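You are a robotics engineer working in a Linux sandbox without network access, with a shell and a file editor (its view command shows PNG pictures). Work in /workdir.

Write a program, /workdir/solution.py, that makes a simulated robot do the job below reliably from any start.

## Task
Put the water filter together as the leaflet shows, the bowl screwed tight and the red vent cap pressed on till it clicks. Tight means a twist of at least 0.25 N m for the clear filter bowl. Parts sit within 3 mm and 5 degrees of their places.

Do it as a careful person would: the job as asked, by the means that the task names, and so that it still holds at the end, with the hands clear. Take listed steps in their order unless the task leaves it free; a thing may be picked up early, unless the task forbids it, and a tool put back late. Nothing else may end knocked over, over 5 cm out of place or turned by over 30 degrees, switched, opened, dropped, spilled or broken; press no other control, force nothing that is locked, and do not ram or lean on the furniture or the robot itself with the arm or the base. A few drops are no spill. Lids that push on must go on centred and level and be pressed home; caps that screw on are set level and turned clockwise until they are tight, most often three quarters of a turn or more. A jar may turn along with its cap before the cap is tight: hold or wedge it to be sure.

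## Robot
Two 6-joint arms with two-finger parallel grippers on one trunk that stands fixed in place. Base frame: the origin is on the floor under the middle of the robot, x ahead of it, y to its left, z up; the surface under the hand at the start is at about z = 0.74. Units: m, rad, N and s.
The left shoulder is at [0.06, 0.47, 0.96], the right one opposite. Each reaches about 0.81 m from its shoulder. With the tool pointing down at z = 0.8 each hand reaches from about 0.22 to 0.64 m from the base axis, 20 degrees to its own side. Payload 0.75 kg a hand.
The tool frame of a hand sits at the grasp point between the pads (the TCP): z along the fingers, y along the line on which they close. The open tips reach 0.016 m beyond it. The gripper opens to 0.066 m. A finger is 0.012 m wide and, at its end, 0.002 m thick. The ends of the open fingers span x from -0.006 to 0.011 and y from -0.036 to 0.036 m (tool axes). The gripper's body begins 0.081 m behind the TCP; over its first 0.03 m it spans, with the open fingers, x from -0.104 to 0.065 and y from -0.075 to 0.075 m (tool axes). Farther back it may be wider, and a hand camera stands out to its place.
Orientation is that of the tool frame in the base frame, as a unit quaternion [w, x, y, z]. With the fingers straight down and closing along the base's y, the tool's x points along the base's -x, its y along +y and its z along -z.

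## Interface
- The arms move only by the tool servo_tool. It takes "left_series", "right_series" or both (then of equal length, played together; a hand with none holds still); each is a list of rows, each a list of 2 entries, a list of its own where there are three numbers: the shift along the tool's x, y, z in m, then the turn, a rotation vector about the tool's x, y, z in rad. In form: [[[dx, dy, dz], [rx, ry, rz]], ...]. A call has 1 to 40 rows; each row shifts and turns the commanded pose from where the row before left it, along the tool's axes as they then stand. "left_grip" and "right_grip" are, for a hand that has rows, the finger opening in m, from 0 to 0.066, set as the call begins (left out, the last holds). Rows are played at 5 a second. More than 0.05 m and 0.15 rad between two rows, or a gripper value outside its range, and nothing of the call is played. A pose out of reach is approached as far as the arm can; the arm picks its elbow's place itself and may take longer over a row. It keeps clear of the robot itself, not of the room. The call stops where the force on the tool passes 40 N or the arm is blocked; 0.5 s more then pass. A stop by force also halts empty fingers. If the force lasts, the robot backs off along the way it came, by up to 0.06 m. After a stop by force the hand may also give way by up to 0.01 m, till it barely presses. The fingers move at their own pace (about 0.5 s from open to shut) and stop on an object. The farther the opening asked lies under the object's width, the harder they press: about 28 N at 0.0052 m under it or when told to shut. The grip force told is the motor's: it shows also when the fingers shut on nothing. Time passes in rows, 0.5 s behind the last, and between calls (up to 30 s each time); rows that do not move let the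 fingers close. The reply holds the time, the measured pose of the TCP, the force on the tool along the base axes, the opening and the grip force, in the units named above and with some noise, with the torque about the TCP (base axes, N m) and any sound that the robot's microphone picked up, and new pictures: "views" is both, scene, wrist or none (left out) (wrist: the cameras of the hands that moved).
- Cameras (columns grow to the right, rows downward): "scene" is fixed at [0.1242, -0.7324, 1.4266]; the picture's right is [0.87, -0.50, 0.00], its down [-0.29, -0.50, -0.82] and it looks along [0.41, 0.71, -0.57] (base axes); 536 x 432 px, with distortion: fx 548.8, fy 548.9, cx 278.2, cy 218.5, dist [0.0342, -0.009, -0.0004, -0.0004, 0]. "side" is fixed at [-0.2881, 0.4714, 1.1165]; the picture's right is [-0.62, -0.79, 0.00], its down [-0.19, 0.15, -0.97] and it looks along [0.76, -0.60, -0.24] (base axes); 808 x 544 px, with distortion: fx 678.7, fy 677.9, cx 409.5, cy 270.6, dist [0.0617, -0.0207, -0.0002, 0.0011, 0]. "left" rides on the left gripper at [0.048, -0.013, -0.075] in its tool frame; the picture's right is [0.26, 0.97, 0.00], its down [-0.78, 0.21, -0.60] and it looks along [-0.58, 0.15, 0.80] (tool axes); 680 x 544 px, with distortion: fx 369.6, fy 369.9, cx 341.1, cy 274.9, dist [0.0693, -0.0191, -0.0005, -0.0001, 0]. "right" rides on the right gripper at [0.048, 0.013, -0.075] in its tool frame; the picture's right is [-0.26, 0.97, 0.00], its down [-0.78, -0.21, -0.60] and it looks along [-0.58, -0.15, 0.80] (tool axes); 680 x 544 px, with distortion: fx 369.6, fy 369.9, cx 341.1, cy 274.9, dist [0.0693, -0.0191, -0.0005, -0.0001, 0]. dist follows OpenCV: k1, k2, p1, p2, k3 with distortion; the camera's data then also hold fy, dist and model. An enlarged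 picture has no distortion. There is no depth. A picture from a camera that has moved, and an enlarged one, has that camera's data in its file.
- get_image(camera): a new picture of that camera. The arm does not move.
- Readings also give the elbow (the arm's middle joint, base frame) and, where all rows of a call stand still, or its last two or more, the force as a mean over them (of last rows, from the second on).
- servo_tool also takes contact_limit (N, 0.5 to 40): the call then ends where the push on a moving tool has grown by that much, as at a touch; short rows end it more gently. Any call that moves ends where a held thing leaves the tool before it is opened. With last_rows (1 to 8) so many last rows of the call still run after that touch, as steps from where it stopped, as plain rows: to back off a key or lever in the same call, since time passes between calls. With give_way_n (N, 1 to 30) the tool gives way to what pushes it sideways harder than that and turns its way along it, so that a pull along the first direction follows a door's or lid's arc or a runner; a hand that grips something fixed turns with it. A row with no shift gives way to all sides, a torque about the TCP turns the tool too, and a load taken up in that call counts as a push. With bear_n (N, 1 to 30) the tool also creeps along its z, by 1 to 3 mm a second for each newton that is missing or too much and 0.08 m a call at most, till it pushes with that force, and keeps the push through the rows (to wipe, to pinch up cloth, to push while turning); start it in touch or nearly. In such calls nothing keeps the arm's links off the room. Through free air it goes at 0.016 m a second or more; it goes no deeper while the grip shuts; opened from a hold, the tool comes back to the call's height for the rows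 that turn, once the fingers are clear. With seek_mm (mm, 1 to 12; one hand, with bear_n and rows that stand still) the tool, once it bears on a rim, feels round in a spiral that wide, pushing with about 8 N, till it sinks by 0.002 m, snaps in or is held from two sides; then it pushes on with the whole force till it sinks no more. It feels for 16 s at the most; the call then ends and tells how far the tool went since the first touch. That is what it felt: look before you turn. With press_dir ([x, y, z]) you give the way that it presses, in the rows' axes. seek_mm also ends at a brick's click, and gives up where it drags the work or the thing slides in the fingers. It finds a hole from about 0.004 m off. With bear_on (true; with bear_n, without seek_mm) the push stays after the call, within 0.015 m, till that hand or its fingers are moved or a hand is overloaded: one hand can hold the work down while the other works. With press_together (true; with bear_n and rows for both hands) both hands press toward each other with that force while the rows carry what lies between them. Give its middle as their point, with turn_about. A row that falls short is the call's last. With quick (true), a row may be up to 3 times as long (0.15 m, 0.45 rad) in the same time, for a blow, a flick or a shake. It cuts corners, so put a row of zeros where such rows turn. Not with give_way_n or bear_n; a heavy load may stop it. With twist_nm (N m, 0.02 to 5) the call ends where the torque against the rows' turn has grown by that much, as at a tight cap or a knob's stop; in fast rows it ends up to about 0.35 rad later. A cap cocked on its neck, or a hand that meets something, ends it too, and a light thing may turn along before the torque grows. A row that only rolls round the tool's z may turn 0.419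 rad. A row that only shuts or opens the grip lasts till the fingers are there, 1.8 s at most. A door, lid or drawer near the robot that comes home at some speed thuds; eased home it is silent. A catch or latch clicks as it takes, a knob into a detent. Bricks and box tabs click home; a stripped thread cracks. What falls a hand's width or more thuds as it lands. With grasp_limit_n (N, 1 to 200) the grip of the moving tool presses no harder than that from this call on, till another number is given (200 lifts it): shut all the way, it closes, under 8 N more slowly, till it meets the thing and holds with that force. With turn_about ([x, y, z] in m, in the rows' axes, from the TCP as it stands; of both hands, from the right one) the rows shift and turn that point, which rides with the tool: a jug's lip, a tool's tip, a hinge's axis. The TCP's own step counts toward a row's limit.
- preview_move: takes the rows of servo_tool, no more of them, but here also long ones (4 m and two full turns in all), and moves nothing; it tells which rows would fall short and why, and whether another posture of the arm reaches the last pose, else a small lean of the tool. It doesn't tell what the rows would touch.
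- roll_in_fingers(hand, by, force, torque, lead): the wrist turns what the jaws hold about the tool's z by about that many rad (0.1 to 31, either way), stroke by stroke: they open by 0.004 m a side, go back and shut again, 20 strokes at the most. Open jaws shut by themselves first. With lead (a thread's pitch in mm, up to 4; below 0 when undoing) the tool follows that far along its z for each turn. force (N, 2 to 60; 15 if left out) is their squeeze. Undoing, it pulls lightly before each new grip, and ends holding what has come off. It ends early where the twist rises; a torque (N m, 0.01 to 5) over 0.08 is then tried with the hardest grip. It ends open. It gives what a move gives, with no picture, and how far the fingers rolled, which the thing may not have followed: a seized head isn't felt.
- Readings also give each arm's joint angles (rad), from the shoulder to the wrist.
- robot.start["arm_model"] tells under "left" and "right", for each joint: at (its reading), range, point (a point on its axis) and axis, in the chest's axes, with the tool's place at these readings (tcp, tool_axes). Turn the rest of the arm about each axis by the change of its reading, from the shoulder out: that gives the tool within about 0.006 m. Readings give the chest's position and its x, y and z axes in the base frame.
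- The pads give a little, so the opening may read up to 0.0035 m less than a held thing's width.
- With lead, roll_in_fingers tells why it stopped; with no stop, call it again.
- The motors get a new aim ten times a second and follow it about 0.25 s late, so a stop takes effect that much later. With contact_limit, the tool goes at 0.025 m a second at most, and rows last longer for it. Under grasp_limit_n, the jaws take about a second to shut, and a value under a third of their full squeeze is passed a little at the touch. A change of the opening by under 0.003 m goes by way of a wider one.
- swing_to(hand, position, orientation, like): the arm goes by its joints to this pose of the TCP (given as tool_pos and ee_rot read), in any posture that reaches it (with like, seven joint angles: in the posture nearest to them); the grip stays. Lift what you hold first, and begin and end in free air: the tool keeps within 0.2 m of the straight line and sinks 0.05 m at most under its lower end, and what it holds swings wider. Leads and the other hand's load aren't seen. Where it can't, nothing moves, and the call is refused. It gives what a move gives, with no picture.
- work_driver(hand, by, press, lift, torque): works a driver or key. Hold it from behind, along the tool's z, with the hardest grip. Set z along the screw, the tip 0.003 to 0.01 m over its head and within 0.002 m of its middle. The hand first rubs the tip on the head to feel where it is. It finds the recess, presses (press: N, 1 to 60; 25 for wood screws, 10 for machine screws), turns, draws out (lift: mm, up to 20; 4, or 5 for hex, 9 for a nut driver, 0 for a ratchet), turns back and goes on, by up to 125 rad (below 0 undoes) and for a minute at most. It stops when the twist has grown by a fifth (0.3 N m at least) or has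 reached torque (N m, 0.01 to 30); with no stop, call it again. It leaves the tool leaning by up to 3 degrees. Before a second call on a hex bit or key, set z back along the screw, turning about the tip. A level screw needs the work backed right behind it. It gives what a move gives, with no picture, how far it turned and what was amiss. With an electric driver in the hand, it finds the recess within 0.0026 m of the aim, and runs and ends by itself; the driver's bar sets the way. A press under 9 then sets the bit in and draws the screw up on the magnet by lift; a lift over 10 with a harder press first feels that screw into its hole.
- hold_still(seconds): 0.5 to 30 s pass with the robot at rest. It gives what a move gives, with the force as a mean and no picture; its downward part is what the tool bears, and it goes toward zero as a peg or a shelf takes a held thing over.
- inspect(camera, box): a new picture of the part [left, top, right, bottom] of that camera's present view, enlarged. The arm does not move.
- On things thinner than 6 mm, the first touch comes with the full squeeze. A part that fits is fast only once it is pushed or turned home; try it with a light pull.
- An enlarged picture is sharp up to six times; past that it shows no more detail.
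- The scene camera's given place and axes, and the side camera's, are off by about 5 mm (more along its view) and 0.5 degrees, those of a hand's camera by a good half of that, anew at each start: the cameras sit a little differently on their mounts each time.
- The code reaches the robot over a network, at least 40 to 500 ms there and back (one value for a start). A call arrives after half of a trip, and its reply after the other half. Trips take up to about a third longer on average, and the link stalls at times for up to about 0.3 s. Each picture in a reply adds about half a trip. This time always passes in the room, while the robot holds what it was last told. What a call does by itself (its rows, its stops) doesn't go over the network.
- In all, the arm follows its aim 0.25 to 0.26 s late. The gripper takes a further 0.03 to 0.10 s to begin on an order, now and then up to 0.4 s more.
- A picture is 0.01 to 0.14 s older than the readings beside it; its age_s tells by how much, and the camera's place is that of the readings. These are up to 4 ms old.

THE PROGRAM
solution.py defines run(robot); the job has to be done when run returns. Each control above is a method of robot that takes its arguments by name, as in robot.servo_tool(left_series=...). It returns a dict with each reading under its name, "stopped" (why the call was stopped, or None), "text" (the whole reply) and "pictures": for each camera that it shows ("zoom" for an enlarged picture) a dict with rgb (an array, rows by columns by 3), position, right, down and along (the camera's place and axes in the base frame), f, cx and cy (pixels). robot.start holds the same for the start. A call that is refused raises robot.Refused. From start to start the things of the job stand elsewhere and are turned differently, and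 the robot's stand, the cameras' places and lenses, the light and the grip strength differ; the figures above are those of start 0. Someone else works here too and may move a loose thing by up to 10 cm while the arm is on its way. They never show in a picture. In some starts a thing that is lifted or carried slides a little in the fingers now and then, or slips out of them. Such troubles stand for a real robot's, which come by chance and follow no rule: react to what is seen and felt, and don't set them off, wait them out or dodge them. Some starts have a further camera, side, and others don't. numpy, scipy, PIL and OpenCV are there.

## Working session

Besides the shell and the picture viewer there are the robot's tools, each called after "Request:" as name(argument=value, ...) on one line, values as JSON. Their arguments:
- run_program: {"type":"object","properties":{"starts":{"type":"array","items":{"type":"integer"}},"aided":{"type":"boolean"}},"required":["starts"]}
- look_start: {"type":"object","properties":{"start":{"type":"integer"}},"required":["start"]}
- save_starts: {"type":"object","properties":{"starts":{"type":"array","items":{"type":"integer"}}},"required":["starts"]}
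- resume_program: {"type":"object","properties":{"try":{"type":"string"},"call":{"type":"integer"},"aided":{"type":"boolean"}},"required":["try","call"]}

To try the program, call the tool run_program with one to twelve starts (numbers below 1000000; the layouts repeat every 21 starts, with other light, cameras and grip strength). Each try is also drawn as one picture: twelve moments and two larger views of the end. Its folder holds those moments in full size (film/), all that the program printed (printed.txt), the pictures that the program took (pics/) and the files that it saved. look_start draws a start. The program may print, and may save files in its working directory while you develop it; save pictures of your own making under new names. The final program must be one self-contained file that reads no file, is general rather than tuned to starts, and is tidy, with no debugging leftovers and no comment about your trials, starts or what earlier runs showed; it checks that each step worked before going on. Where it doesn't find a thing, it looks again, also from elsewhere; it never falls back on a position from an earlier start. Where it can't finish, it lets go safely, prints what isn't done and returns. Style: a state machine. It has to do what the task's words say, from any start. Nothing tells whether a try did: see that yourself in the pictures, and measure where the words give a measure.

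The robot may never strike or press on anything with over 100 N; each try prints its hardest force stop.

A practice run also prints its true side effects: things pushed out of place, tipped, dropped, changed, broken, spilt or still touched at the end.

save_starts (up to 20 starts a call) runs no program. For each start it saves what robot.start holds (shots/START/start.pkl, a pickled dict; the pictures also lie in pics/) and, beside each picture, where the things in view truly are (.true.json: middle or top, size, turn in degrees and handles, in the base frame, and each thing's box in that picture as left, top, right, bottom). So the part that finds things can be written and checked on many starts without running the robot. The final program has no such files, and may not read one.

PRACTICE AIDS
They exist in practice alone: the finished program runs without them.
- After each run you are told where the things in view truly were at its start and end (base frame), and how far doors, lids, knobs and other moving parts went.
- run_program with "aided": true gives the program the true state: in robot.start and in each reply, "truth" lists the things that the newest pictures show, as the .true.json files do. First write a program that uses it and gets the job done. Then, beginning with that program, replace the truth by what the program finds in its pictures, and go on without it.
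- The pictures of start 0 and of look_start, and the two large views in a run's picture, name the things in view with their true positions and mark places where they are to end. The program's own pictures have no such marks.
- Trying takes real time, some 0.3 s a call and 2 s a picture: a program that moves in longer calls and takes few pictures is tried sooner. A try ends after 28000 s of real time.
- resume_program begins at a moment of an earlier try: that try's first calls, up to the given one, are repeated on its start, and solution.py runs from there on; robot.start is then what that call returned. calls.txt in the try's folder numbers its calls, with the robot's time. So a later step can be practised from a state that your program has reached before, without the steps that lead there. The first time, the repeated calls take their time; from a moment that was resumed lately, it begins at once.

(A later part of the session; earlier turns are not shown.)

```bash
cd /workdir && cut -c1-230 runs/013_start1/printed.txt | sed -n 1,260p; ls runs/013_start1 | head -20; ls runs
```

```text
[  0   0.0]      obs right right ok sup 0.62 n 119 sur 3.0 d(mm) [-2.   0.7  1.9] rot 0.4
[  0   0.0]      obs left left ok sup 0.61 n 118 sur 1.6 d(mm) [-0.4 -0.6  1.1] rot 0.3
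[  0   0.0]      obs head scene ok sup 0.94 n 45 sur 0.2 d(mm) [ 1.7 -4.5  1.4] rot 0.1
[  0   0.0]      obs head scene ok sup 0.94 n 45 sur 0.1 d(mm) [-0.1  0.4  0.3] rot 0.0
[  0   0.0]      obs head right ok sup 0.87 n 68 sur 1.9 d(mm) [13.7 31.3 -0.3] rot 1.2
[  0   0.0]      obs head left NO sup 0.67 n 4 sur 1.0 d(mm) [  7.3 -20.5  11.3] rot 1.9
[  0   0.0]      obs head side ok sup 0.83 n 60 sur 1.4 d(mm) [14.  -2.5  1.4] rot 0.1
[  0   0.0]   >> head est [517.2 -51.6 808.3] tilt 0.0
[  0   0.0]      obs ring side ok sup 1.00 n 56 sur 0.2 d(mm) [ 0.1  0.2 -0.6] rot 0.0
[  0   0.0]      obs ring scene ok sup 0.91 n 53 sur 0.4 d(mm) [-0.7 -0.4 -0.3] rot 0.0
[  0   0.0]      obs ring right ok sup 0.99 n 70 sur 1.1 d(mm) [ 1.3 -1.4 -0.6] rot 0.0
[  0   0.0]      obs ring left ok sup 1.00 n 29 sur 0.6 d(mm) [  2.  -11.7   6. ] rot 1.2
[  0   0.0]      obs ring side ok sup 1.00 n 56 sur 0.3 d(mm) [ 0.1  0.7 -0.3] rot 0.0
[  0   0.0]   >> ring est [422.7 -69.1 744. ] tilt 0.0 foot-head [-95.  -17.4   0. ] | true(0) [425. -67. 744.] tilt 0 yaw 76.0
[  0   0.0]      obs yellow scene ok sup 1.00 n 30 sur 0.1 d(mm) [-0.2  1.1 -0.3] rot 0.0
[  0   0.0]      obs yellow scene ok sup 1.00 n 30 sur 0.1 d(mm) [ 0.1 -0.3 -0.2] rot 0.0
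[  0   0.0]      obs yellow right ok sup 1.00 n 39 sur 0.4 d(mm) [ 0.7 -0.6  0.5] rot 0.1
[  0   0.0]      obs yellow side ok sup 0.98 n 41 sur 0.6 d(mm) [ 0.4  0.7 -1.2] rot 0.1
[  0   0.0]   >> yellow est [ 359.8 -226.3  764. ] tilt 0.0 foot-head [-158.3 -173.8   -0. ] | true(0) [ 362. -223.  764.] tilt 0 yaw 169.0
[  0   0.0]      obs green scene ok sup 1.00 n 30 sur 0.0 d(mm) [ 0.3 -0.5  0.1] rot 0.0
[  0   0.0]      obs green scene ok sup 1.00 n 30 sur 0.0 d(mm) [-0.   0.1  0.1] rot 0.0
[  0   0.0]      obs green left ok sup 1.00 n 21 sur 0.7 d(mm) [ 6.7 -2.5 -2.4] rot 0.2
[  0   0.0]      obs green side ok sup 1.00 n 30 sur 0.4 d(mm) [ 1.2 -0.5 -0.1] rot 0.0
[  0   0.0]   >> green est [477.9 312.3 756. ] tilt 0.0 foot-head [-39.6 364.   -0. ] | true(0) [480. 314. 756.] tilt 0 yaw 60.0
[  0   0.0]      obs bowl side ok sup 0.91 n 103 sur 0.4 d(mm) [-0.1 -0.2  0.8] rot 0.0
[  0   0.0]      obs bowl scene ok sup 0.82 n 66 sur 0.4 d(mm) [ 0.7 -0.1  0.2] rot 0.0
[  0   0.0]      obs bowl right ok sup 0.89 n 93 sur 0.3 d(mm) [-0.1 -0.2  0.2] rot 0.0
[  0   0.0]      obs bowl side ok sup 0.91 n 103 sur 0.3 d(mm) [-0.2 -0.1  0.2] rot 0.0
[  0   0.0]   >> bowl est [ 581.4 -246.4  799.3] tilt 0.0 foot-head [  64.2 -195.     0. ] | true(0) [ 584. -244.  799.] tilt 0 yaw -175.0
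[  0   0.0]      obs cap left ok sup 1.00 n 30 sur 0.1 d(mm) [-0.1 -0.  -0.2] rot 0.0
[  0   0.0]      obs cap scene ok sup 1.00 n 30 sur 0.2 d(mm) [-0.1 -0.  -0.3] rot 0.0
[  0   0.0]      obs cap left ok sup 1.00 n 30 sur 0.1 d(mm) [ 0.1  0.  -0.1] rot 0.0
[  0   0.0]      obs cap side ok sup 1.00 n 30 sur 0.3 d(mm) [-0.1 -0.1 -0.3] rot 0.0
[  0   0.0]   >> cap est [513.2 241.1 748.5] tilt 0.0 foot-head [ -4.  292.4  -0. ] | true(0) [516. 242. 748.] tilt 0 yaw 163.0
[  0   0.0] PICK ring right [50. -1. 48. 20.]
[  2  12.5]    mv left to [ 330.  330. 1000.] err [1.8 0.8 4.5] deg [-0.5 -0.8 -0. ] aim-q [ -5 -23   3   1  -2  -6] F [2 0 0] M [-0.2  -0.17  0.02] op 65.9/0
[  2  12.5]    travel left q [-0.45 -0.27  2.06 -0.04  1.15  0.19] op 65.9 cpu 0.0
[  4  18.0]    mv right to [366. -90. 799.] err [ 0.6 -0.9  0.8] deg [ 0.1 -0.  -0.5] aim-q [ -3  -3  -4 -13  -3   6] F [-2 -2 -1] M [ 0.16 -0.08 -0.07] op 17.6/0
[  4  18.0]    travel right q [ 0.92  0.51  2.16  0.14 -0.42 -0.11] op 17.6 cpu 0.0
[  5  19.2]      obs ring right ok sup 0.87 n 137 sur 1.2 d(mm) [ 5.9 -4.7  3.2] rot 0.5
[  5  19.2]      obs head right ok sup 0.72 n 29 sur 0.7 d(mm) [ 0.7 -0.7  0.1] rot 0.1
[  6  22.1]    mv right to [381. -73. 779.] err [-1.2  0.9 -0.6] deg [-0.3  0.2  0.2] aim-q [ -5  -4 -11  -2  -5   2] F [ 0  1 -2] M [-0.17  0.2  -0.03] op 17.6/0
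[  7  23.2]      obs ring right ok sup 0.79 n 137 sur 1.0 d(mm) [ 0.  -0.2 -0.2] rot 0.2
[  8  26.1]    mv right to [396. -56. 760.] err [ 0.8 -0.2 -0. ] deg [ 0.   0.2 -0.1] aim-q [ -2  -4 -10   1  -4  -2] F [ 0  0 -2] M [-0.1   0.08  0.09] op 17.6/0
[  9  27.2]      obs ring right NO sup 0.48 n 77 sur 1.4 d(mm) [ 0.2  0.3 -0.1] rot 0.2
[  9  27.2]   >> ring est [422. -69. 744.] tilt 0.0 foot-head [-95.4 -17.   -0. ] | true(9) [425. -67. 744.] tilt 0 yaw 76.0
[ 10  29.0] closed 0.0029 31.0
[ 11  31.2]    mv right to [398. -56. 790.] err [0.8 0.7 0.8] deg [ 0.1 -0.3  0. ] aim-q [  2 -32   0  -4   2   4] F [ 4  3 -2] M [-0.1   0.05  0.06] op 2.9/31
[ 12  32.4]      obs ring right ok sup 0.69 n 109 sur 2.4 d(mm) [ 0.1 -2.3  2.3] rot 4.0
[ 12  32.4]   >> ring est [422.7 -70.8 777.2] tilt 4.1 foot-head [-94.5 -18.9  33.2] | true(12) [426. -68. 778.] tilt 5 yaw 71.0
[ 12  32.4] 0.0029 30.7
[ 13  36.9]    mv right to [438. -52. 909.] err [-2.4  0.  -3. ] deg [0.1 0.4 0.2] aim-q [  1  -5 -18   2   7  -6] F [-1 -4 -2] M [0.16 0.01 0.17] op 2.9/30
[ 13  36.9]    travel right q [ 0.98  0.44  1.72 -1.1   0.45  1.52] op 2.9 cpu 0.1
[ 14  38.0]      obs ring right ok sup 0.87 n 137 sur 0.9 d(mm) [-0.5 -0.2  0.2] rot 0.2
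[ 14  38.0]      obs head right ok sup 0.87 n 136 sur 0.8 d(mm) [ 0.9 -1.2  0.2] rot 0.2
[ 14  38.0]   >> ring est [448.2 -74.9 889.9] tilt 0.4 foot-head [-69.1 -23.  145.9] | true(14) [452. -73. 890.] tilt 0 yaw 44.0
[ 15  41.0]    mv right to [476. -39. 908.] err [ 1.1 -0.9 -1.4] deg [-0.1  0.2 -0.4] aim-q [ -2  -9 -11  -5  -3  -1] F [-1 -2 -1] M [-0.14  0.   -0.15] op 2.9/31
[ 16  42.1]      obs ring right ok sup 0.86 n 135 sur 0.6 d(mm) [-0.4  0.   0.1] rot 0.1
[ 16  42.1]      obs head right ok sup 0.84 n 133 sur 0.6 d(mm) [ 0.3 -0.   0.1] rot 0.0
[ 16  42.1]   >> ring est [489.4 -62.8 891.6] tilt 0.2 foot-head [-27.9 -10.8 147.6] | true(16) [494. -61. 891.] tilt 1 yaw 43.0
[ 17  45.0]    mv right to [504. -29. 904.] err [-0.7  0.1 -1. ] deg [-0.1  0.2  0.2] aim-q [ -2  -8 -13 -11   1  10] F [ 0  2 -1] M [-0.29  0.   -0.2 ] op 2.9/31
[ 18  46.1]      obs ring right ok sup 0.91 n 144 sur 0.9 d(mm) [-0.6 -0.   0.2] rot 0.0
[ 18  46.1]      obs head right ok sup 0.81 n 79 sur 0.6 d(mm) [-0.   0.1  0. ] rot 0.1
[ 18  46.1]   >> ring est [516.7 -51.9 888.1] tilt 0.1 foot-head [ -0.6  -0.  144.1] | true(18) [521. -50. 888.] tilt 1 yaw 44.0
[ 19  49.8]    mv right to [505. -29. 820.] err [-1.1  0.1 -1.2] deg [-0.1  0.4 -0. ] aim-q [ -3  -9  -1 -20  -4  15] F [-4 -5  0] M [ 0.05 -0.01  0.11] op 2.9/31
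[ 20  50.9]      obs ring right ok sup 0.64 n 98 sur 1.1 d(mm) [ 0.8  0.1 -0.2] rot 0.1
[ 20  50.9]      obs head right NO sup 0.54 n 87 sur 0.4 d(mm) [-0.   0.2 -0. ] rot 0.0
[ 20  50.9]   >> ring est [516.8 -52.  803.2] tilt 0.4 foot-head [-0.5 -0.1 59.2] | true(20) [521. -50. 803.] tilt 0 yaw 43.0
[ 20  50.9] KEEP ring at call 20
[ 21  53.9]    mv right to [504. -29. 814.] err [-0.1 -0.2  0.2] deg [ 0.1  0.1 -0.3] aim-q [  1  -8 -11 -14  -8   6] F [ 0  1 -1] M [-0.11 -0.01 -0.25] op 2.9/31
[ 22  56.8]    mv right to [504. -29. 809.] err [0.5 0.4 2.6] deg [ 0.3 -0.2 -0.1] aim-q [ -3  -4 -13   1  -6  -7] F [ 3  5 -1] M [-0.15 -0.03 -0.32] op 2.9/31
[ 23  57.9]      obs ring right ok sup 0.73 n 110 sur 1.1 d(mm) [ 0.5  0.  -0.1] rot 0.7
[ 23  57.9]      obs head right ok sup 0.69 n 92 sur 0.5 d(mm) [-0.   0.2  0. ] rot 0.1
[ 23  57.9]   >> ring est [518.2 -51.3 795.8] tilt 0.6 foot-head [ 0.8  0.5 51.8] | true(23) [522. -49. 796.] tilt 1 yaw 43.0
[ 24  61.5]    mv right to [504. -29. 815.] err [-0.2 -0.6 -0.2] deg [0.  0.1 0.1] aim-q [ -1  -7 -15  -8  -2   5] F [ 1 -1 -2] M [0.23 0.09 0.29] op 2.9/31
[ 25  64.4]    mv right to [504. -29. 810.] err [0.3 0.4 1.2] deg [ 0.4 -0.1 -0.1] aim-q [  2  -5 -15   3  -2 -12] F [ 1  2 -1] M [-0.14  0.04 -0.34] op 2.9/31
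[ 26  65.5]      obs ring right ok sup 0.78 n 105 sur 1.0 d(mm) [0.3 0.  0.2] rot 0.6
[ 26  65.5]      obs head right ok sup 0.74 n 95 sur 0.4 d(mm) [-0.1  0.1 -0.1] rot 0.0
[ 26  65.5]   >> ring est [517.7 -51.4 794.7] tilt 0.7 foot-head [ 0.5  0.4 50.7] | true(26) [521. -49. 795.] tilt 1 yaw 43.0
[ 27  69.2]    mv right to [504. -29. 815.] err [-0.4  0.5  0.2] deg [-0.1  0.2  0.3] aim-q [ -1  -6 -13 -25  -1  26] F [-2 -2  0] M [-0.03 -0.04  0.11] op 2.9/31
[ 28  72.1]    mv right to [504. -29. 810.] err [0.3 0.8 0.6] deg [-0.2 -0.1  0. ] aim-q [  0  -8  -7 -23  -8  23] F [ 4  4 -2] M [-0.11 -0.06  0.  ] op 2.9/31
[ 29  73.3]      obs ring right ok sup 0.88 n 119 sur 1.3 d(mm) [ 0.  -0.1  0.5] rot 0.7
[ 29  73.3]      obs head right ok sup 0.75 n 97 sur 0.5 d(mm) [ 0.1 -0.  -0.1] rot 0.0
[ 29  73.3]   >> ring est [517.5 -51.  794.5] tilt 0.8 foot-head [ 0.2  0.7 50.5] | true(29) [521. -49. 795.] tilt 1 yaw 43.0
[ 29  73.3] ENTERED at try 2
[ 31  78.3]    mv right to [458. -40. 851.] err [ 0.5 -0.9 -1.3] deg [-0.3 -0.1 -0. ] aim-q [  2 -35  -2  -6  -2   7] F [ 2  1 -3] M [ 0.03 -0.04  0.07] op 18.0/0
[ 32  79.4]      obs head right ok sup 0.99 n 160 sur 1.1 d(mm) [-0.1 -0.1 -0.3] rot 0.0
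[ 32  79.4]      obs ring right ok sup 0.95 n 97 sur 0.7 d(mm) [ 0.1 -0.7  0.3] rot 0.2
[ 32  79.4]   >> ring est [517.4 -52.4 773.7] tilt 0.2 foot-head [ 0.  -0.7 29.7] | true(32) [520. -50. 774.] tilt 0 yaw 45.0
[ 32  79.4] PICK yellow right [30.  1.  9. 42.]
[ 33  84.1]    mv right to [ 330. -230.  825.] err [-0.6  0.7  2.9] deg [ 0.2 -0.1  0.2] aim-q [ -4   3  -3 -21  -5  21] F [ 0 -2 -3] M [0.29 0.04 0.24] op 65.9/0
[ 33  84.1]    travel right q [ 0.92  0.17  2.36 -1.05  0.39  1.66] op 65.9 cpu 0.2
[ 34  85.2]      obs yellow right ok sup 1.00 n 123 sur 1.9 d(mm) [-0.9  1.1 -0.9] rot 0.1
[ 35  88.4]    mv right to [ 345. -227.  799.] err [-0.5 -0.4 -0.7] deg [-0.1  0.2  0. ] aim-q [ -2  -1 -13 -18  -4  18] F [ 1  0 -5] M [0.25 0.12 0.24] op 65.9/0
[ 36  89.5]      obs yellow right ok sup 1.00 n 148 sur 1.4 d(mm) [ 0.1  0.2 -0.5] rot 0.0
[ 37  92.7]    mv right to [ 359. -225.  773.] err [-0.7  0.6  0.6] deg [ 0.1  0.  -0.2] aim-q [ -6   1 -13 -21  -7  14] F [ 0  2 -3] M [-0.18 -0.07 -0.15] op 65.9/0
[ 38  93.8]      obs yellow right ok sup 0.99 n 185 sur 0.8 d(mm) [ 0.  -0.1 -0.2] rot 0.0
[ 38  93.8]   >> yellow est [ 358.5 -224.9  764. ] tilt 0.0 foot-head [-158.7 -173.1   -0.1] | true(38) [ 362. -223.  764.] tilt 0 yaw 169.0
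[ 39  96.1] closed 0.0425 31.6
[ 40  98.2]    mv right to [ 359. -224.  804.] err [2.3 1.9 2.6] deg [ 0.5 -0.4 -0.2] aim-q [ -3 -29  -8   0   0  -3] F [ 4  4 -2] M [-0.12 -0.05  0.02] op 42.5/31
[ 41  99.3]      obs yellow right ok sup 0.99 n 130 sur 0.7 d(mm) [-0.8  0.9 -0.5] rot 0.8
[ 41  99.3]   >> yellow est [ 360.4 -222.1  796. ] tilt 0.8 foot-head [-157.  -170.1   32. ] | true(41) [ 363. -220.  796.] tilt 1 yaw 169.0
[ 41  99.3] 0.0425 30.5
[ 42 103.6]    mv right to [466. -98. 923.] err [-1.9 -0.5 -6.7] deg [-0.7  0.7 -0.3] aim-q [ -7  -9 -10   5  -6 -13] F [ 1  0 -3] M [-0.23  0.13  0.03] op 42.5/31
[ 42 103.6]    travel right q [ 0.75  0.42  1.57 -0.    0.62 -0.02] op 42.5 cpu 0.0
[ 43 104.7]      obs yellow right ok sup 0.98 n 129 sur 0.2 d(mm) [-0.  -0.  -0.1] rot 0.0
[ 43 104.7]      obs head right NO sup 0.48 n 27 sur 1.1 d(mm) [ 0.7 -0.6  0.2] rot 0.1
[ 43 104.7]   >> yellow est [463.6 -99.5 906.2] tilt 0.9 foot-head [-53.8 -48.  142.2] | true(43) [466. -97. 906.] tilt 1 yaw -158.0
[ 44 107.6]    mv right to [495. -71. 923.] err [-0.6 -1.4 -2.8] deg [-0.4  0.3 -0.1] aim-q [ -5  -9 -12   0  -7  -2] F [ 1  2 -1] M [-0.21  0.15  0.05] op 42.5/31
[ 45 108.7]      obs yellow right ok sup 1.00 n 131 sur 0.1 d(mm) [0. 0. 0.] rot 0.0
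[ 45 108.7]      obs head right ok sup 0.92 n 85 sur 0.7 d(mm) [ 0.3 -0.4  0.1] rot 0.0
[ 45 108.7]   >> yellow est [494.3 -73.3 909.9] tilt 0.4 foot-head [-23.  -21.6 145.9] | true(45) [497. -71. 910.] tilt 0 yaw -158.0
[ 46 111.4]    mv right to [517. -51. 919.] err [ 0.3 -1.7 -1.4] deg [-0.4 -0.  -0.3] aim-q [ -2  -9 -14  10  -6 -11] F [2 2 0] M [-0.05  0.16 -0.03] op 42.5/31
[ 47 114.3]    mv right to [517. -51. 919.] err [ 1.6 -2.3 -1.7] deg [-0.4  0.1 -0.6] aim-q [ -3 -12   1  11 -12 -15] F [3 3 0] M [-0.12  0.27  0.01] op 42.5/31
[ 48 117.5]    mv right to [517. -51. 919.] err [ 0.1 -1.6 -3.6] deg [-0.3  0.3 -0.2] aim-q [  3 -15  -3   6  -8  -9] F [ 2  2 -3] M [-0.02 -0.09  0.01] op 42.5/31
[ 49 120.6]    mv right to [517. -51. 919.] err [-0.4 -1.5 -4.4] deg [-0.4  0.1 -0. ] aim-q [  2 -17 -11   9  -3  -8] F [-4 -5 -6] M [ 0.27 -0.2   0.  ] op 42.5/31
[ 50 123.7]    mv right to [517. -51. 919.] err [ 0.8 -1.4 -1.3] deg [-0.2  0.1 -0.4] aim-q [  0 -18  -8  11  -8 -14] F [-2 -1 -4] M [ 0.32 -0.19 -0.03] op 42.5/31
[ 51 126.7]    mv right to [517. -51. 919.] err [ 1.5 -0.2  2. ] deg [ 0.2 -0.3 -0.2] aim-q [  3 -15  -6   9  -4 -11] F [5 6 0] M [-0.18  0.31 -0.04] op 42.5/32
[ 52 127.8]      obs yellow right ok sup 0.98 n 129 sur 0.2 d(mm) [-0. -0. -0.] rot 0.1
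[ 52 127.8]      obs head right ok sup 0.96 n 54 sur 0.5 d(mm) [ 0.2 -0.1  0.1] rot 0.0
[ 52 127.8]   >> yellow est [518.7 -51.8 910.7] tilt 0.3 foot-head [  1.6  -0.  146.6] | true(52) [522. -50. 911.] tilt 1 yaw -158.0
[ 53 130.3]    mv right to [517. -51. 913.] err [1.8 0.6 4.3] deg [ 0.3 -0.6 -0.1] aim-q [  3 -12  -2  11  -3 -12] F [6 5 1] M [-0.11  0.25 -0.02] op 42.5/31
[ 54 133.0]    mv right to [517. -51. 913.] err [-0.7 -0.6  0.8] deg [ 0.1  0.  -0.1] aim-q [  2  -8 -10   8  -3 -12] F [ 0 -1 -1] M [-0.12  0.28  0.01] op 42.5/31
[ 55 135.9]    mv right to [517. -51. 913.] err [0.6 0.2 1. ] deg [ 0.  -0.3 -0. ] aim-q [ -1  -9  -8   4  -1 -12] F [4 4 1] M [-0.3   0.18  0.04] op 42.5/31
[ 56 138.9]    mv right to [517. -51. 913.] err [ 0.5 -0.9  1.4] deg [-0.2 -0.1 -0.2] aim-q [ -4  -7  -6  16  -8 -18] F [2 0 0] M [-0.1   0.24  0.  ] op 42.5/32
[ 57 142.2]    mv right to [517. -51. 902.] err [-0.1 -0.3 -1.5] deg [ 0.1  0.  -0.1] aim-q [ -4  -8 -12   9   1 -13] F [8 7 0] M [-0.16  0.3  -0.01] op 42.5/31
[ 58 143.3]      obs yellow right ok sup 0.99 n 130 sur 0.1 d(mm) [-0.  0.  0.] rot 0.1
[ 58 143.3]      obs head right ok sup 0.92 n 82 sur 0.4 d(mm) [-0.1 -0.  -0. ] rot 0.0
[ 58 143.3]   >> yellow est [517.2 -52.1 890.2] tilt 0.0 foot-head [ -0.   -0.3 126.2] | true(58) [520. -50. 890.] tilt 1 yaw -158.0
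[ 58 143.3] ENTERED at try 0
[ 59 147.9]    mv right to [517. -51. 826.] err [0.7 0.4 1. ] deg [-0.1  0.1 -0. ] aim-q [ -4 -10   2  10 -15 -12] F [-4 -4  1] M [-0.05  0.27  0.02] op 42.5/31
[ 60 149.0]      obs yellow right ok sup 0.94 n 114 sur 0.3 d(mm) [-0.1 -0.   0. ] rot 0.1
[ 60 149.0]      obs head right ok sup 0.90 n 166 sur 1.2 d(mm) [ 0.2 -0.3 -0. ] rot 0.0
[ 60 149.0]   >> yellow est [517.8 -51.5 816.6] tilt 0.3 foot-head [ 0.5  0.3 52.6] | true(60) [521. -49. 817.] tilt 0 yaw -158.0
[ 62 153.5]    mv right to [496. -70. 879.] err [ 0.7  1.2 -3.6] deg [-0.1  0.1 -0. ] aim-q [  2 -43  -1   1  -1  -3] F [ 8  7 -2] M [-0.07  0.15 -0.01] op 65.9/0
[ 63 154.6]      obs head right ok sup 0.84 n 102 sur 0.6 d(mm) [ 0.1  0.1 -0. ] rot 0.0
[ 63 154.6]      obs yellow right ok sup 0.98 n 118 sur 0.5 d(mm) [0.4 0.3 0.6] rot 0.2
< truncated lines 138-146 >
...68.5]      obs green left ok sup 0.99 n 126 sur 1.0 d(mm) [-0.2 -0.  -0.1] rot 0.4
[ 69 171.3]    mv left to [477. 313. 764.] err [ 0.8 -0.8  0.3] deg [ 0. -0.  0.] aim-q [ -1  -2 -11   7  -9  -5] F [ 1 -1 -3] M [-0.15 -0.2   0.07] op 65.9/0
[ 70 174.2]    mv left to [477. 313. 764.] err [ 0.6 -1.3  0. ] deg [-0.  -0.1 -0.2] aim-q [  0  -4 -10   0  -4  -2] F [ 0  0 -2] M [-0.13 -0.22  0.06] op 65.9/0
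[ 71 177.2]    mv left to [477. 313. 764.] err [-0.8 -0.2 -0.1] deg [-0.1  0.1  0.4] aim-q [  3  -2 -13  11  -4  -4] F [-1  1 -1] M [ 0.03 -0.04 -0.13] op 65.9/0
[ 72 178.3]      obs green left ok sup 0.96 n 153 sur 1.3 d(mm) [-0.2 -0.  -0.3] rot 0.3
[ 72 178.3]   >> green est [477.5 312.6 756. ] tilt 0.0 foot-head [-39.7 364.2  -0. ] | true(72) [480. 314. 756.] tilt 0 yaw 60.0
[ 73 180.7] closed 0.0418 31.0
[ 74 182.8]    mv left to [476. 312. 795.] err [-1.1  0.8 -2.6] deg [0.1 0.4 0. ] aim-q [ -2 -30   0  -2   2   2] F [ 2 -1 -3] M [0.08 0.27 0.02] op 41.8/31
[ 75 183.9]      obs green left ok sup 1.00 n 110 sur 0.9 d(mm) [ 0.3 -1.5  0.2] rot 1.1
[ 75 183.9]   >> green est [476.3 312.  783.6] tilt 0.7 foot-head [-40.8 363.6  27.6] | true(75) [479. 313. 784.] tilt 0 yaw 59.0
[ 75 183.9] 0.0418 30.7
[ 76 188.2]    mv left to [471.   2. 913.] err [-2.8  0.7 -4.7] deg [ 0.7  0.5 -0.2] aim-q [  1  -7 -15  -1  -7   0] F [-9  8 -2] M [-0.11 -0.2  -0.02] op 41.8/31
[ 76 188.2]    travel left q [-0.85  0.58  1.43 -0.04  0.38  0.05] op 41.8 cpu 0.1
[ 77 189.4]      obs green left ok sup 0.99 n 110 sur 0.2 d(mm) [-0.1 -0.1 -0. ] rot 0.0
[ 77 189.4]      obs head left ok sup 0.85 n 41 sur 1.5 d(mm) [ 0.8 -0.5  3.5] rot 0.3
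[ 77 189.4]   >> green est [467.9   2.1 897.9] tilt 1.1 foot-head [-49.1  53.6 141.9] | true(77) [473.   3. 899.] tilt 2 yaw 31.0
[ 78 192.4]    mv left to [497. -28. 913.] err [-1.8 -0.1 -3.4] deg [ 0.4  0.3 -0.1] aim-q [  3  -9 -15   2  -5  -2] F [-2  2 -2] M [-0.03 -0.13 -0.05] op 41.8/31
[ 79 193.5]      obs green left ok sup 0.97 n 107 sur 0.2 d(mm) [-0.   0.1  0. ] rot 0.1
[ 79 193.5]      obs head left ok sup 0.94 n 15 sur 1.1 d(mm) [-0.6  0.   0.2] rot 0.2
[ 79 193.5]   >> green est [496.1 -28.7 901.3] tilt 0.6 foot-head [-20.7  22.7 145.3] | true(79) [501. -28. 903.] tilt 1 yaw 31.0
[ 80 196.3]    mv left to [516. -50. 909.] err [-1.   2.  -2.5] deg [ 0.4  0.4 -0.1] aim-q [ -2  -6 -23   7  -5  -8] F [-11  12  -3] M [-0.19 -0.14  0.01] op 41.8/31
[ 81 199.4]    mv left to [516. -50. 909.] err [ 0.4  1.2 -1. ] deg [ 0.3  0.1 -0.1] aim-q [ -4  -8  -1   6 -11 -10] F [-11  13  -1] M [-0.18 -0.12  0.01] op 41.8/31
[ 82 202.4]    mv left to [516. -50. 909.] err [ 0.5  1.6 -2.5] deg [0.3 0.1 0.2] aim-q [-3 -8 -6 -2 -6  0] F [-10  11  -2] M [-0.11 -0.25  0.01] op 41.8/31
[ 83 205.5]    mv left to [516. -50. 909.] err [ 0.3  0.  -1.1] deg [-0.1 -0.2  0.1] aim-q [-2 -8 -9 -5  1  5] F [ 0  0 -1] M [0.11 0.21 0.  ] op 41.8/31
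[ 84 206.6]      obs green left ok sup 0.98 n 108 sur 0.2 d(mm) [ 0.1 -0.  -0. ] rot 0.1
[ 84 206.6]      obs head left ok sup 0.98 n 48 sur 0.7 d(mm) [-0.4  0.3  0.2] rot 0.1
[ 84 206.6]   >> green est [517.6 -51.5 899.6] tilt 0.2 foot-head [  1.1  -0.4 143.6] | true(84) [522. -51. 901.] tilt 0 yaw 31.0
[ 85 209.6]    mv left to [516. -50. 903.] err [ 0.3 -1.1  2.9] deg [-0.3 -0.3 -0.2] aim-q [-2 -6 -5  4 -3 -4] F [  9 -10   1] M [ 0.23  0.05 -0.02] op 41.8/31
[ 86 212.3]    mv left to [516. -50. 903.] err [ 0.5 -0.3 -1.9] deg [-0.   0.2 -0. ] aim-q [  1 -12  -2   7  -4  -7] F [-1  1  1] M [ 0.26  0.09 -0.04] op 41.8/31
[ 87 215.2]    mv left to [516. -50. 903.] err [ 0.1  0.5 -3.8] deg [ 0.3  0.3 -0. ] aim-q [ -3 -17  -1   5  -8  -6] F [-8  9 -3] M [-0.23 -0.04  0.07] op 41.8/32
[ 88 218.4]    mv left to [516. -50. 903.] err [ 0.5  0.7 -3.6] deg [0.2 0.3 0.2] aim-q [ -4 -21   0   1  -6   1] F [ 1 -2 -2] M [0.19 0.14 0.  ] op 41.8/31
[ 89 221.9]    mv left to [516. -50. 892.] err [0.1 0.3 3.4] deg [-0.3 -0.3  0.2] aim-q [ -3 -10  -9  -7   3   9] F [ 5 -5  2] M [0.16 0.22 0.03] op 41.8/31
[ 90 223.0]      obs green left ok sup 1.00 n 110 sur 0.1 d(mm) [ 0. -0. -0.] rot 0.0
[ 90 223.0]      obs head left ok sup 0.93 n 28 sur 0.5 d(mm) [-0.2  0.1  0.1] rot 0.0
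[ 90 223.0]   >> green est [516.9 -50.9 887. ] tilt 0.4 foot-head [  0.4   0.1 131. ] | true(90) [521. -50. 888.] tilt 0 yaw 31.0
[ 91 226.7]    mv left to [516. -50. 903.] err [ 0.2 -0.2 -2.6] deg [0.1 0.2 0.2] aim-q [  2 -24   2  -3  -6   6] F [ 1  0 -4] M [-0.18 -0.07  0.  ] op 41.8/31
[ 92 229.9]    mv left to [516. -50. 903.] err [-0.8  1.4 -5.4] deg [0.5 0.4 0.2] aim-q [  2 -27  -4  -5  -6   7] F [ 1 -1 -6] M [-0.29 -0.13  0.04] op 41.8/31
[ 93 233.2]    mv left to [516. -50. 903.] err [-0.7  1.4 -3.8] deg [0.3 0.2 0.2] aim-q [  1 -26 -12  -5  -3   7] F [ 0  1 -4] M [0.01 0.11 0.04] op 41.8/31
[ 94 236.3]    mv left to [516. -50. 903.] err [ 1.3 -1.5  3.1] deg [-0.4 -0.4  0.1] aim-q [  0 -26  -3  -5   0   7] F [ 12 -14  -2] M [0.18 0.19 0.02] op 41.8/32
[ 95 239.5]    mv left to [516. -50. 892.] err [ 0.1 -1.2  9.5] deg [-0.6 -0.4 -0.3] aim-q [ -4 -13  -2   5  -6  -5] F [-5  5 -1] M [-0.03  0.06  0.03] op 41.8/31
[ 96 240.6]      obs green left ok sup 0.99 n 110 sur 0.2 d(mm) [-0.1 -0.  -0. ] rot 0.1
[ 96 240.6]      obs head left ok sup 1.00 n 42 sur 0.5 d(mm) [-0.2  0.   0.1] rot 0.0
[ 96 240.6]   >> green est [518.2 -52.4 894. ] tilt 1.0 foot-head [  1.8  -1.6 138. ] | true(96) [522. -51. 895.] tilt 1 yaw 31.0
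[ 97 243.9]    mv left to [516. -50. 903.] err [-0.2  0.4 -0.9] deg [-0.1  0.2  0. ] aim-q [ -2 -25  -9   5   0   2] F [-5  5 -4] M [-0.23 -0.12  0.01] op 41.8/31
[ 98 247.2]    mv left to [516. -50. 892.] err [ 0.4 -1.1 10.5] deg [-0.8 -0.4  0.1] aim-q [ -3 -11  -7   4  -2   0] F [-7  8 -1] M [-0.19 -0.12  0.06] op 41.8/32
[ 99 248.4]      obs green left ok sup 0.98 n 108 sur 0.1 d(mm) [ 0.  0. -0.] rot 0.0
[ 99 248.4]      obs head left ok sup 0.95 n 40 sur 0.4 d(mm) [-0.1 -0.   0. ] rot 0.0
[ 99 248.4]   >> green est [517.1 -52.3 894.2] tilt 0.9 foot-head [  0.7  -1.6 138.2] | true(99) [521. -51. 896.] tilt 1 yaw 31.0
[100 251.7]    mv left to [516. -50. 903.] err [ 0.3 -1.1  2.9] deg [-0.3 -0.1 -0.1] aim-q [  1 -24  -3   8  -2  -2] F [ 2 -2 -3] M [-0.09 -0.23 -0.02] op 41.8/32
[101 254.4]    mv left to [516. -50. 903.] err [-0.9  0.9 -1.1] deg [ 0.3  0.1 -0.2] aim-q [ -4 -23 -10   7  -4  -9] F [-3  5 -5] M [-0.22 -0.11  0.  ] op 41.8/31
[102 257.4]    mv left to [516. -50. 903.] err [-0.9  0.1 -0.1] deg [-0.1  0.2  0. ] aim-q [ -3 -21 -12   8  -2  -4] F [-6  6 -4] M [-0.11 -0.26 -0.01] op 41.8/31
[103 260.3]    mv left to [516. -50. 903.] err [ 0.6 -0.8  4.6] deg [-0.3 -0.1 -0.1] aim-q [  0 -18  -4  11  -7  -8] F [-5  5 -2] M [-0.07 -0.23  0.02] op 41.8/31
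[104 263.4]    mv left to [516. -50. 892.] err [ 1.8 -1.1  9.3] deg [-0.6 -0.6  0.1] aim-q [ -4 -10   1   3  -5  -1] F [ 6 -6  2] M [ 0.24  0.08 -0.05] op 41.8/31
[105 264.6]      obs green left ok sup 0.98 n 108 sur 0.1 d(mm) [-0. -0.  0.] rot 0.1
[105 264.6]      obs head left ok sup 0.98 n 40 sur 0.6 d(mm) [-0.2 -0.1  0. ] rot 0.0
[105 264.6]   >> green est [518.4 -52.  892.9] tilt 0.9 foot-head [  2.   -1.2 136.9] | true(105) [522. -51. 894.] tilt 1 yaw 31.0
[106 268.2]    mv left to [516. -50. 903.] err [-0.1  0.4 -0.6] deg [0.2 0.2 0. ] aim-q [  1 -21  -3  -3 -10   4] F [ 3 -2 -3] M [ 0.    0.07 -0.02] op 41.8/31
[107 271.5]    mv left to [516. -50. 892.] err [-1.  -1.2  7.7] deg [-0.5 -0.2 -0.4] aim-q [ -3  -8  -5  10  -8 -14] F [-12  13   0] M [-0.14 -0.2  -0.02] op 41.8/31
[108 272.7]      obs green left ok sup 0.99 n 109 sur 0.1 d(mm) [-0. -0.  0.] rot 0.0
[108 272.7]      obs head left ok sup 0.97 n 36 sur 0.3 d(mm) [-0.1  0.1  0. ] rot 0.0
[108 272.7]   >> green est [515.8 -52.5 892. ] tilt 0.5 foot-head [ -0.7  -1.7 135.9] | true(108) [519. -52. 893.] tilt 0 yaw 30.0
[109 276.2]    mv left to [516. -50. 903.] err [-0.7 -0.7 -0.6] deg [-0.1  0.1 -0.2] aim-q [  1 -21  -4  14  -5 -11] F [ 0 -1 -2] M [0.23 0.09 0.01] op 41.8/31
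[110 279.1]    mv left to [516. -50. 903.] err [ 0.1  0.7 -1.6] deg [0.2 0.  0.1] aim-q [  1 -22  -7   5  -5  -3] F [ 2 -1 -3] M [0.17 0.14 0.  ] op 41.8/31
[111 282.1]    mv left to [516. -50. 903.] err [-0.8  0.1 -2. ] deg [ 0.1 -0.1 -0.1] aim-q [ -2 -21 -14  -3   2   2] F [ 4 -4 -4] M [0.04 0.1  0.  ] op 41.8/31
[112 285.2]    mv left to [516. -50. 903.] err [ 0.9 -2.   4.8] deg [-0.4 -0.4 -0.2] aim-q [  1 -21   0   4  -5  -6] F [ 12 -10   0] M [0.11 0.23 0.05] op 41.8/31
[113 288.3]    mv left to [516. -50. 892.] err [-0.2 -0.6  8.5] deg [-0.4 -0.4 -0.4] aim-q [ -4  -7  -5  16  -5 -18] F [-6  6  0] M [ 0.18  0.03 -0.07] op 41.8/31
[114 289.4]      obs green left ok sup 1.00 n 110 sur 0.1 d(mm) [-0. -0.  0.] rot 0.0
[114 289.4]      obs head left ok sup 1.00 n 39 sur 0.4 d(mm) [-0.1 -0.   0. ] rot 0.0
[114 289.4]   >> green est [517.2 -51.9 892.8] tilt 0.9 foot-head [  0.8  -1.2 136.8] | true(114) [521. -51. 894.] tilt 0 yaw 30.0
[115 292.7]    mv left to [516. -50. 903.] err [ 0.7 -0.6  1.6] deg [-0.2 -0.4 -0.3] aim-q [ -4 -20  -4  11   2 -14] F [ 12 -12   0] M [0.12 0.22 0.  ] op 41.8/31
[116 295.4]    mv left to [516. -50. 903.] err [-0.2  1.3 -1. ] deg [ 0.2  0.  -0.2] aim-q [ -5 -18 -10  10  -1 -13] F [-7  8 -3] M [0.08 0.04 0.02] op 41.8/31
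[117 298.4]    mv left to [516. -50. 903.] err [-0.5 -1.3  3.8] deg [-0.3 -0.  -0.3] aim-q [ -4 -15  -3  19  -6 -20] F [-7  7 -3] M [-0.1  -0.23 -0.02] op 41.8/31
[118 301.1]    mv left to [516. -50. 903.] err [0.3 0.2 1.3] deg [ 0.1 -0.2  0.1] aim-q [ -1 -15  -4   5  -4  -6] F [-2  1 -2] M [-0.08 -0.23  0.01] op 41.8/31
[119 304.4]    mv left to [516. -50. 892.] err [ 0.3 -0.6  5.2] deg [-0.3 -0.2 -0.1] aim-q [-4 -8 -3  1 -4 -1] F [-7  8 -1] M [-0.21 -0.11 -0.03] op 41.8/31
[120 305.6]      obs green left ok sup 1.00 n 110 sur 0.1 d(mm) [ 0.  0. -0.] rot 0.0
[120 305.6]      obs head left ok sup 1.00 n 32 sur 0.7 d(mm) [0.1 0.2 0. ] rot 0.0
[120 305.6]   >> green est [516.9 -51.7 888.9] tilt 0.5 foot-head [  0.4  -0.9 132.9] | true(120) [520. -51. 890.] tilt 0 yaw 31.0
[121 309.3]    mv left to [516. -50. 903.] err [0.6 0.  0.2] deg [0.1 0.2 0. ] aim-q [  0 -18   4  11 -12 -11] F [-6  6 -2] M [-0.09 -0.24 -0.01] op 41.8/31
[122 312.6]    mv left to [516. -50. 892.] err [-0.4  0.9  2.9] deg [ 0.  -0.4 -0. ] aim-q [-4 -8 -8  3 -3 -2] F [-7  6 -1] M [ 0.21  0.03 -0.04] op 41.8/31
[123 313.8]      obs green left ok sup 0.99 n 110 sur 0.1 d(mm) [-0. -0. -0.] rot 0.0
[123 313.8]      obs head left ok sup 1.00 n 26 sur 0.3 d(mm) [0.  0.1 0. ] rot 0.0
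[123 313.8]   >> green est [516.2 -50.2 886.8] tilt 0.3 foot-head [ -0.2   0.7 130.8] | true(123) [520. -49. 888.] tilt 0 yaw 31.0
[124 316.9]    mv left to [516. -50. 864.] err [-0.5  0.6  4.8] deg [-0.3 -0.2  0.1] aim-q [ 0 -5 -9 -2 -3  3] F [-11  13   0] M [-0.23 -0.15 -0.01] op 41.8/31
[125 318.0]      obs green left ok sup 1.00 n 111 sur 0.2 d(mm) [-0.1  0.   0. ] rot 0.0
[125 318.0]      obs head left NO sup 0.00 n 0 sur 0.0 d(mm) [0. 0. 0.] rot 0.0
[125 318.0]   >> green est [516.1 -50.3 860.5] tilt 0.3 foot-head [ -0.4   0.5 104.5] | true(125) [519. -50. 862.] tilt 0 yaw 31.0
[127 322.6]    mv left to [489. -19. 912.] err [-1.9 -0.4 -6.2] deg [ 0.4  0.3 -0.2] aim-q [  3 -39  -3   0  -3   0] F [ 4 -4 -4] M [ 0.14  0.01 -0.06] op 65.9/0
[128 323.8]      obs head left ok sup 0.62 n 16 sur 1.2 d(mm) [0.4 0.1 0.3] rot 0.1
[128 323.8]      obs green left ok sup 0.93 n 81 sur 0.4 d(mm) [ 0.   0.3 -0.7] rot 0.2
[128 323.8]   >> green est [516.5 -50.8 855.9] tilt 0.2 foot-head [ 0.   0.3 99.9] | true(128) [520. -50. 857.] tilt 0 yaw 31.0
[128 323.8] PICK bowl right [35.  1.  8. 43.]
[129 329.1]    mv left to [ 330.  330. 1000.] err [1.8 1.6 3.9] deg [-0.6 -1.5 -0.1] aim-q [ -6 -20  -7   4  13  -7] F [-1  0 -3] M [-0.21 -0.13 -0.02] op 65.9/0
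[129 329.1]    travel left q [-0.44 -0.27  2.05 -0.03  1.15  0.2 ] op 65.9 cpu 0.0
[130 332.3]    mv right to [ 515. -255.  888.] err [-0.6 -0.4  2.8] deg [ 0.2 -0.3 -0.3] aim-q [ -5  -1 -17  -2  -5  -5] F [4 3 0] M [-0.16  0.22 -0.17] op 65.9/0
[130 332.3]    travel right q [ 0.52  0.31  1.88 -0.54  0.41  0.8 ] op 65.9 cpu 0.0
[131 333.4]      obs bowl right ok sup 0.87 n 170 sur 1.0 d(mm) [-0.7  0.3  0.3] rot 0.1
[132 336.5]    mv right to [ 532. -252.  863.] err [-1.4 -0.6 -0.7] deg [-0.1  0.2  0.2] aim-q [ -4  -1 -20 -16  -3  17] F [ 2  1 -4] M [-0.01 -0.06  0.09] op 65.9/0
[133 337.7]      obs bowl right ok sup 0.88 n 203 sur 0.6 d(mm) [0. 0. 0.] rot 0.1
[134 341.1]    mv right to [ 581. -245.  793.] err [0.6 0.6 1. ] deg [ 0.  -0.1  0. ] aim-q [ -5  -2 -17  -7  -5   7] F [ 2  2 -2] M [-0.31  0.19 -0.08] op 65.9/0
[135 342.2]      obs bowl right ok sup 0.81 n 199 sur 2.7 d(mm) [-0.3  0.4  0.5] rot 0.2
[135 342.2]   >> bowl est [ 580.4 -245.3  799.3] tilt 0.0 foot-head [  63.8 -194.3    0. ] | true(135) [ 584. -244.  799.] tilt 0 yaw -175.0
[136 344.6] closed 0.058 30.7
[137 346.8]    mv right to [ 582. -245.  824.] err [1.7 1.1 0.9] deg [ 0.2 -0.1 -0.2] aim-q [  2 -41  -9   5  -5 -11] F [ 2  2 -3] M [ 0.1  -0.15  0.12] op 58.0/31
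[138 347.9]      obs bowl right ok sup 0.86 n 177 sur 0.7 d(mm) [-0.4 -0.5 -0.6] rot 1.1
[138 347.9]   >> bowl est [ 582.7 -244.2  829.6] tilt 1.0 foot-head [  65.1 -193.3   30.3] | true(138) [ 586. -243.  830.] tilt 0 yaw -175.0
[138 347.9] 0.058 31.2
[139 351.5]    mv right to [466. -98. 943.] err [-1.   0.2  1.3] deg [ 0.2 -0.2 -0.1] aim-q [ -1 -35 -18  13   2 -19] F [-2 -2 -2] M [ 0.2  -0.19  0.01] op 58.0/31
[139 351.5]    travel right q [ 0.74  0.34  1.64  0.01  0.5  -0.04] op 58.0 cpu 0.0
[140 352.6]      obs bowl right ok sup 0.71 n 107 sur 0.8 d(mm) [-0.4  0.1 -0. ] rot 0.4
[140 352.6]   >> bowl est [464.  -98.  949.3] tilt 0.1 foot-head [-52.5 -47.  150.1] | true(140) [467. -97. 949.] tilt 1 yaw -141.0
[141 355.6]    mv right to [495. -71. 944.] err [ 0.4 -0.4 -4. ] deg [-0.3  0.3 -0.2] aim-q [ -5  -9 -15  15  -3 -19] F [ 0  1 -2] M [ 0.07  0.02 -0.05] op 58.0/31
[142 356.8]      obs bowl right ok sup 0.79 n 141 sur 0.3 d(mm) [ 0.  -0.1  0.1] rot 0.1
[142 356.8]   >> bowl est [495.  -71.7 944.2] tilt 0.5 foot-head [-21.8 -21.1 144.9] | true(142) [498. -71. 944.] tilt 1 yaw -141.0
[143 359.5]    mv right to [517. -50. 939.] err [-0.6 -0.3 -0.3] deg [-0.   0.3  0. ] aim-q [ -4  -6 -16   6  -5  -9] F [-7 -6 -4] M [ 0.25 -0.22 -0.02] op 58.0/31
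[144 360.6]      obs bowl right ok sup 0.77 n 150 sur 0.3 d(mm) [-0.1 -0.   0. ] rot 0.1
calls.txt
d000_001_right_right.jpg
d000_002_left_left.jpg
d000_003_scene_head.jpg
d000_004_scene_head.jpg
d000_005_right_head.jpg
d000_006_left_head.jpg
d000_007_side_head.jpg
d000_008_side_ring.jpg
d000_009_scene_ring.jpg
d000_010_right_ring.jpg
d000_011_left_ring.jpg
d000_012_side_ring.jpg
d000_013_scene_yellow.jpg
d000_014_scene_yellow.jpg
d000_015_right_yellow.jpg
d000_016_side_yellow.jpg
d000_017_scene_green.jpg
d000_018_scene_green.jpg
d000_019_left_green.jpg
003_start0
004_start1
005_start1
006_start1
007_start1
008_start1
009_start1
010_start1
011_start1
012_start1
013_start1
```

View /workdir/start0/pics/000_scene.png

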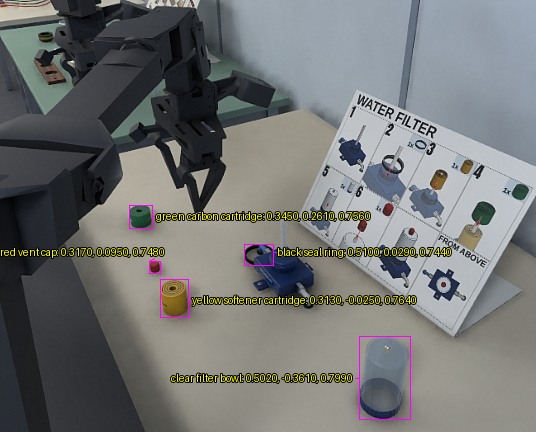

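```bash
cd /workdir && cat dev.py | head -40; cat lay.py | head -40; ls shots/3 shots/3/pics; cat m.py
```

```text
import json,pickle,glob,cv2,numpy as np
np.set_printoptions(precision=4,suppress=True,linewidth=170)
def loadpic(path):
    p=json.load(open(path[:-4]+'.json'))
    p={k:(np.array(v) if isinstance(v,list) else v) for k,v in p.items()}
    p['rgb']=cv2.imread(path)[:,:,::-1].copy()
    return p
def start(s): return pickle.load(open(f'shots/{s}/start.pkl','rb'))
def truth(s):
    T={}
    for f in glob.glob(f'shots/{s}/pics/*.true.json'):
        for t in json.load(open(f))['things']: T[t['name'].split()[0]]=t
    return T
def mont(ims,cols):
    h=max(i.shape[0] for i in ims); W=max(i.shape[1] for i in ims)
    rows=(len(ims)+cols-1)//cols
    M=np.zeros((rows*h,cols*W,3),np.uint8)
    for k,i in enumerate(ims): M[k//cols*h:k//cols*h+i.shape[0],k%cols*W:k%cols*W+i.shape[1]]=i
    return M
from scipy.spatial.transform import Rotation as Rot
def Rq(q): return Rot.from_quat([q[1],q[2],q[3],q[0]]).as_matrix()
def fk(m,q,jac=False):
    R=np.eye(3); t=np.zeros(3); ax=[];pt=[]
    for i in range(7):
        if i==2: continue
        a=np.array(m['axis'][i]); a=a/np.linalg.norm(a); p=np.array(m['point'][i])
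        ax.append(R@a); pt.append(R@p+t)
        Ri=Rot.from_rotvec(a*(q[i]-m['at'][i])).as_matrix(); t=R@(p-Ri@p)+t; R=R@Ri
    P=R@np.array(m['tcp'])+t; Rt=R@np.array(m['tool_axes']).T
    J=np.array([np.r_[np.cross(a,P-p),a] for a,p in zip(ax,pt)]).T
    return (P+[0,0,.96],Rt,J) if jac else (P+[0,0,.96],Rt)
def ik(m,p,R,q):
    q=np.array(q,float); I=[0,1,3,4,5,6]
    for _ in range(30):
        P,Rt,J=fk(m,q,True); e=np.r_[p-P,Rot.from_matrix(R@Rt.T).as_rotvec()]
        q[I]+=np.linalg.solve(J.T@J+1e-7*np.eye(6),J.T@e)
    return q
from dev import *
KEY=dict(ring='black',yellow='yellow',green='green',bowl='clear',cap='red')
HEADS=[(.52,-.05),(.52,-.05),(.52,-.05),(.52,-.05),(.57,0),(.52,-.05),(.57,-.1),(.52,-.05),(.52,0),(.57,.05),(.52,0),(.52,.05),(.52,.05),(.52,.15),(.52,-.05),(.52,-.05),(.52,.05),(.52,-.05),(.475,-.262),(.52,.05),(.52,.05)]
LEAF=[(.766,-.115,-81),(.758,-.082,-95),(.722,-.088,-85),(.795,-.078,-97),(.813,.101,-75),(.737,-.159,-98),(.797,.01,-96),(.768,.087,-71),(.784,-.012,-91),(.816,.017,-92),(.777,-.008,-95),(.69,-.06,-98),(.783,-.015,-99),(.765,.094,-90),(.676,-.13,-98),(.763,-.022,-85),(.751,.003,-100),(.749,-.088,-111),(.671,-.428,-149),(.792,.031,-101),(.703,.138,-91)]
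exec(''.join(open(f).read() for f in sorted(glob.glob('src/[1-5]_*.py'))))
class R: pass
def true_scene(s):
    r=R(); r.start=start(s); arms={h:Arm(r,h) for h in HANDS}; sc=Scene(arms); T=truth(s); k=s%21
    sc.put('head',pose(turn(UP*(-45*DEG if k==18 else 0)),[*HEADS[k],TABLE_Z]),ON_TABLE)
    Rl=turn(UP*(LEAF[k][2]+90)*DEG); sc.put('leaflet',pose(Rl,np.array([*LEAF[k][:2],TABLE_Z])-Rl@[.0965,0,0]),ON_TABLE)
    for n in PARTS: sc.put(n,pose(None,[*T[KEY[n]]['centre'][:2],TABLE_Z]),ON_TABLE)
    return sc
shots/3:
pics
start.pkl

shots/3/pics:
000_left.json
000_left.png
000_left.true.json
000_right.json
000_right.png
000_right.true.json
000_scene.json
000_scene.png
000_scene.true.json
000_side.json
000_side.png
000_side.true.json
import sys,glob,cv2,numpy as np
from dev import mont
run=sorted(glob.glob('runs/'+sys.argv[1]+'*'))[-1]; fs=[]
for pat in sys.argv[2:]:
    g=sorted(glob.glob(f'{run}/{pat}'))or sorted(glob.glob(f'{run}/d{pat}*.jpg'))
    fs+=g[:1] if '*' not in pat else g
ims=[]
for f in fs:
    im=cv2.imread(f)
    if f.endswith('png') and ('left' in f or 'right' in f): im=im[::-1,::-1].copy()
    k=(680 if len(fs)<=4 else 560 if len(fs)<=9 else 420)/im.shape[1]; im=cv2.resize(im,None,fx=k,fy=k,interpolation=cv2.INTER_AREA)
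    cv2.putText(im,f.split('/')[-1],(4,im.shape[0]-6),0,.45,(0,255,255),1); ims.append(im)
cv2.imwrite('tmp/a.png',mont(ims,min(len(ims),2 if len(fs)<=4 else 3 if len(fs)<=9 else 4)))
```

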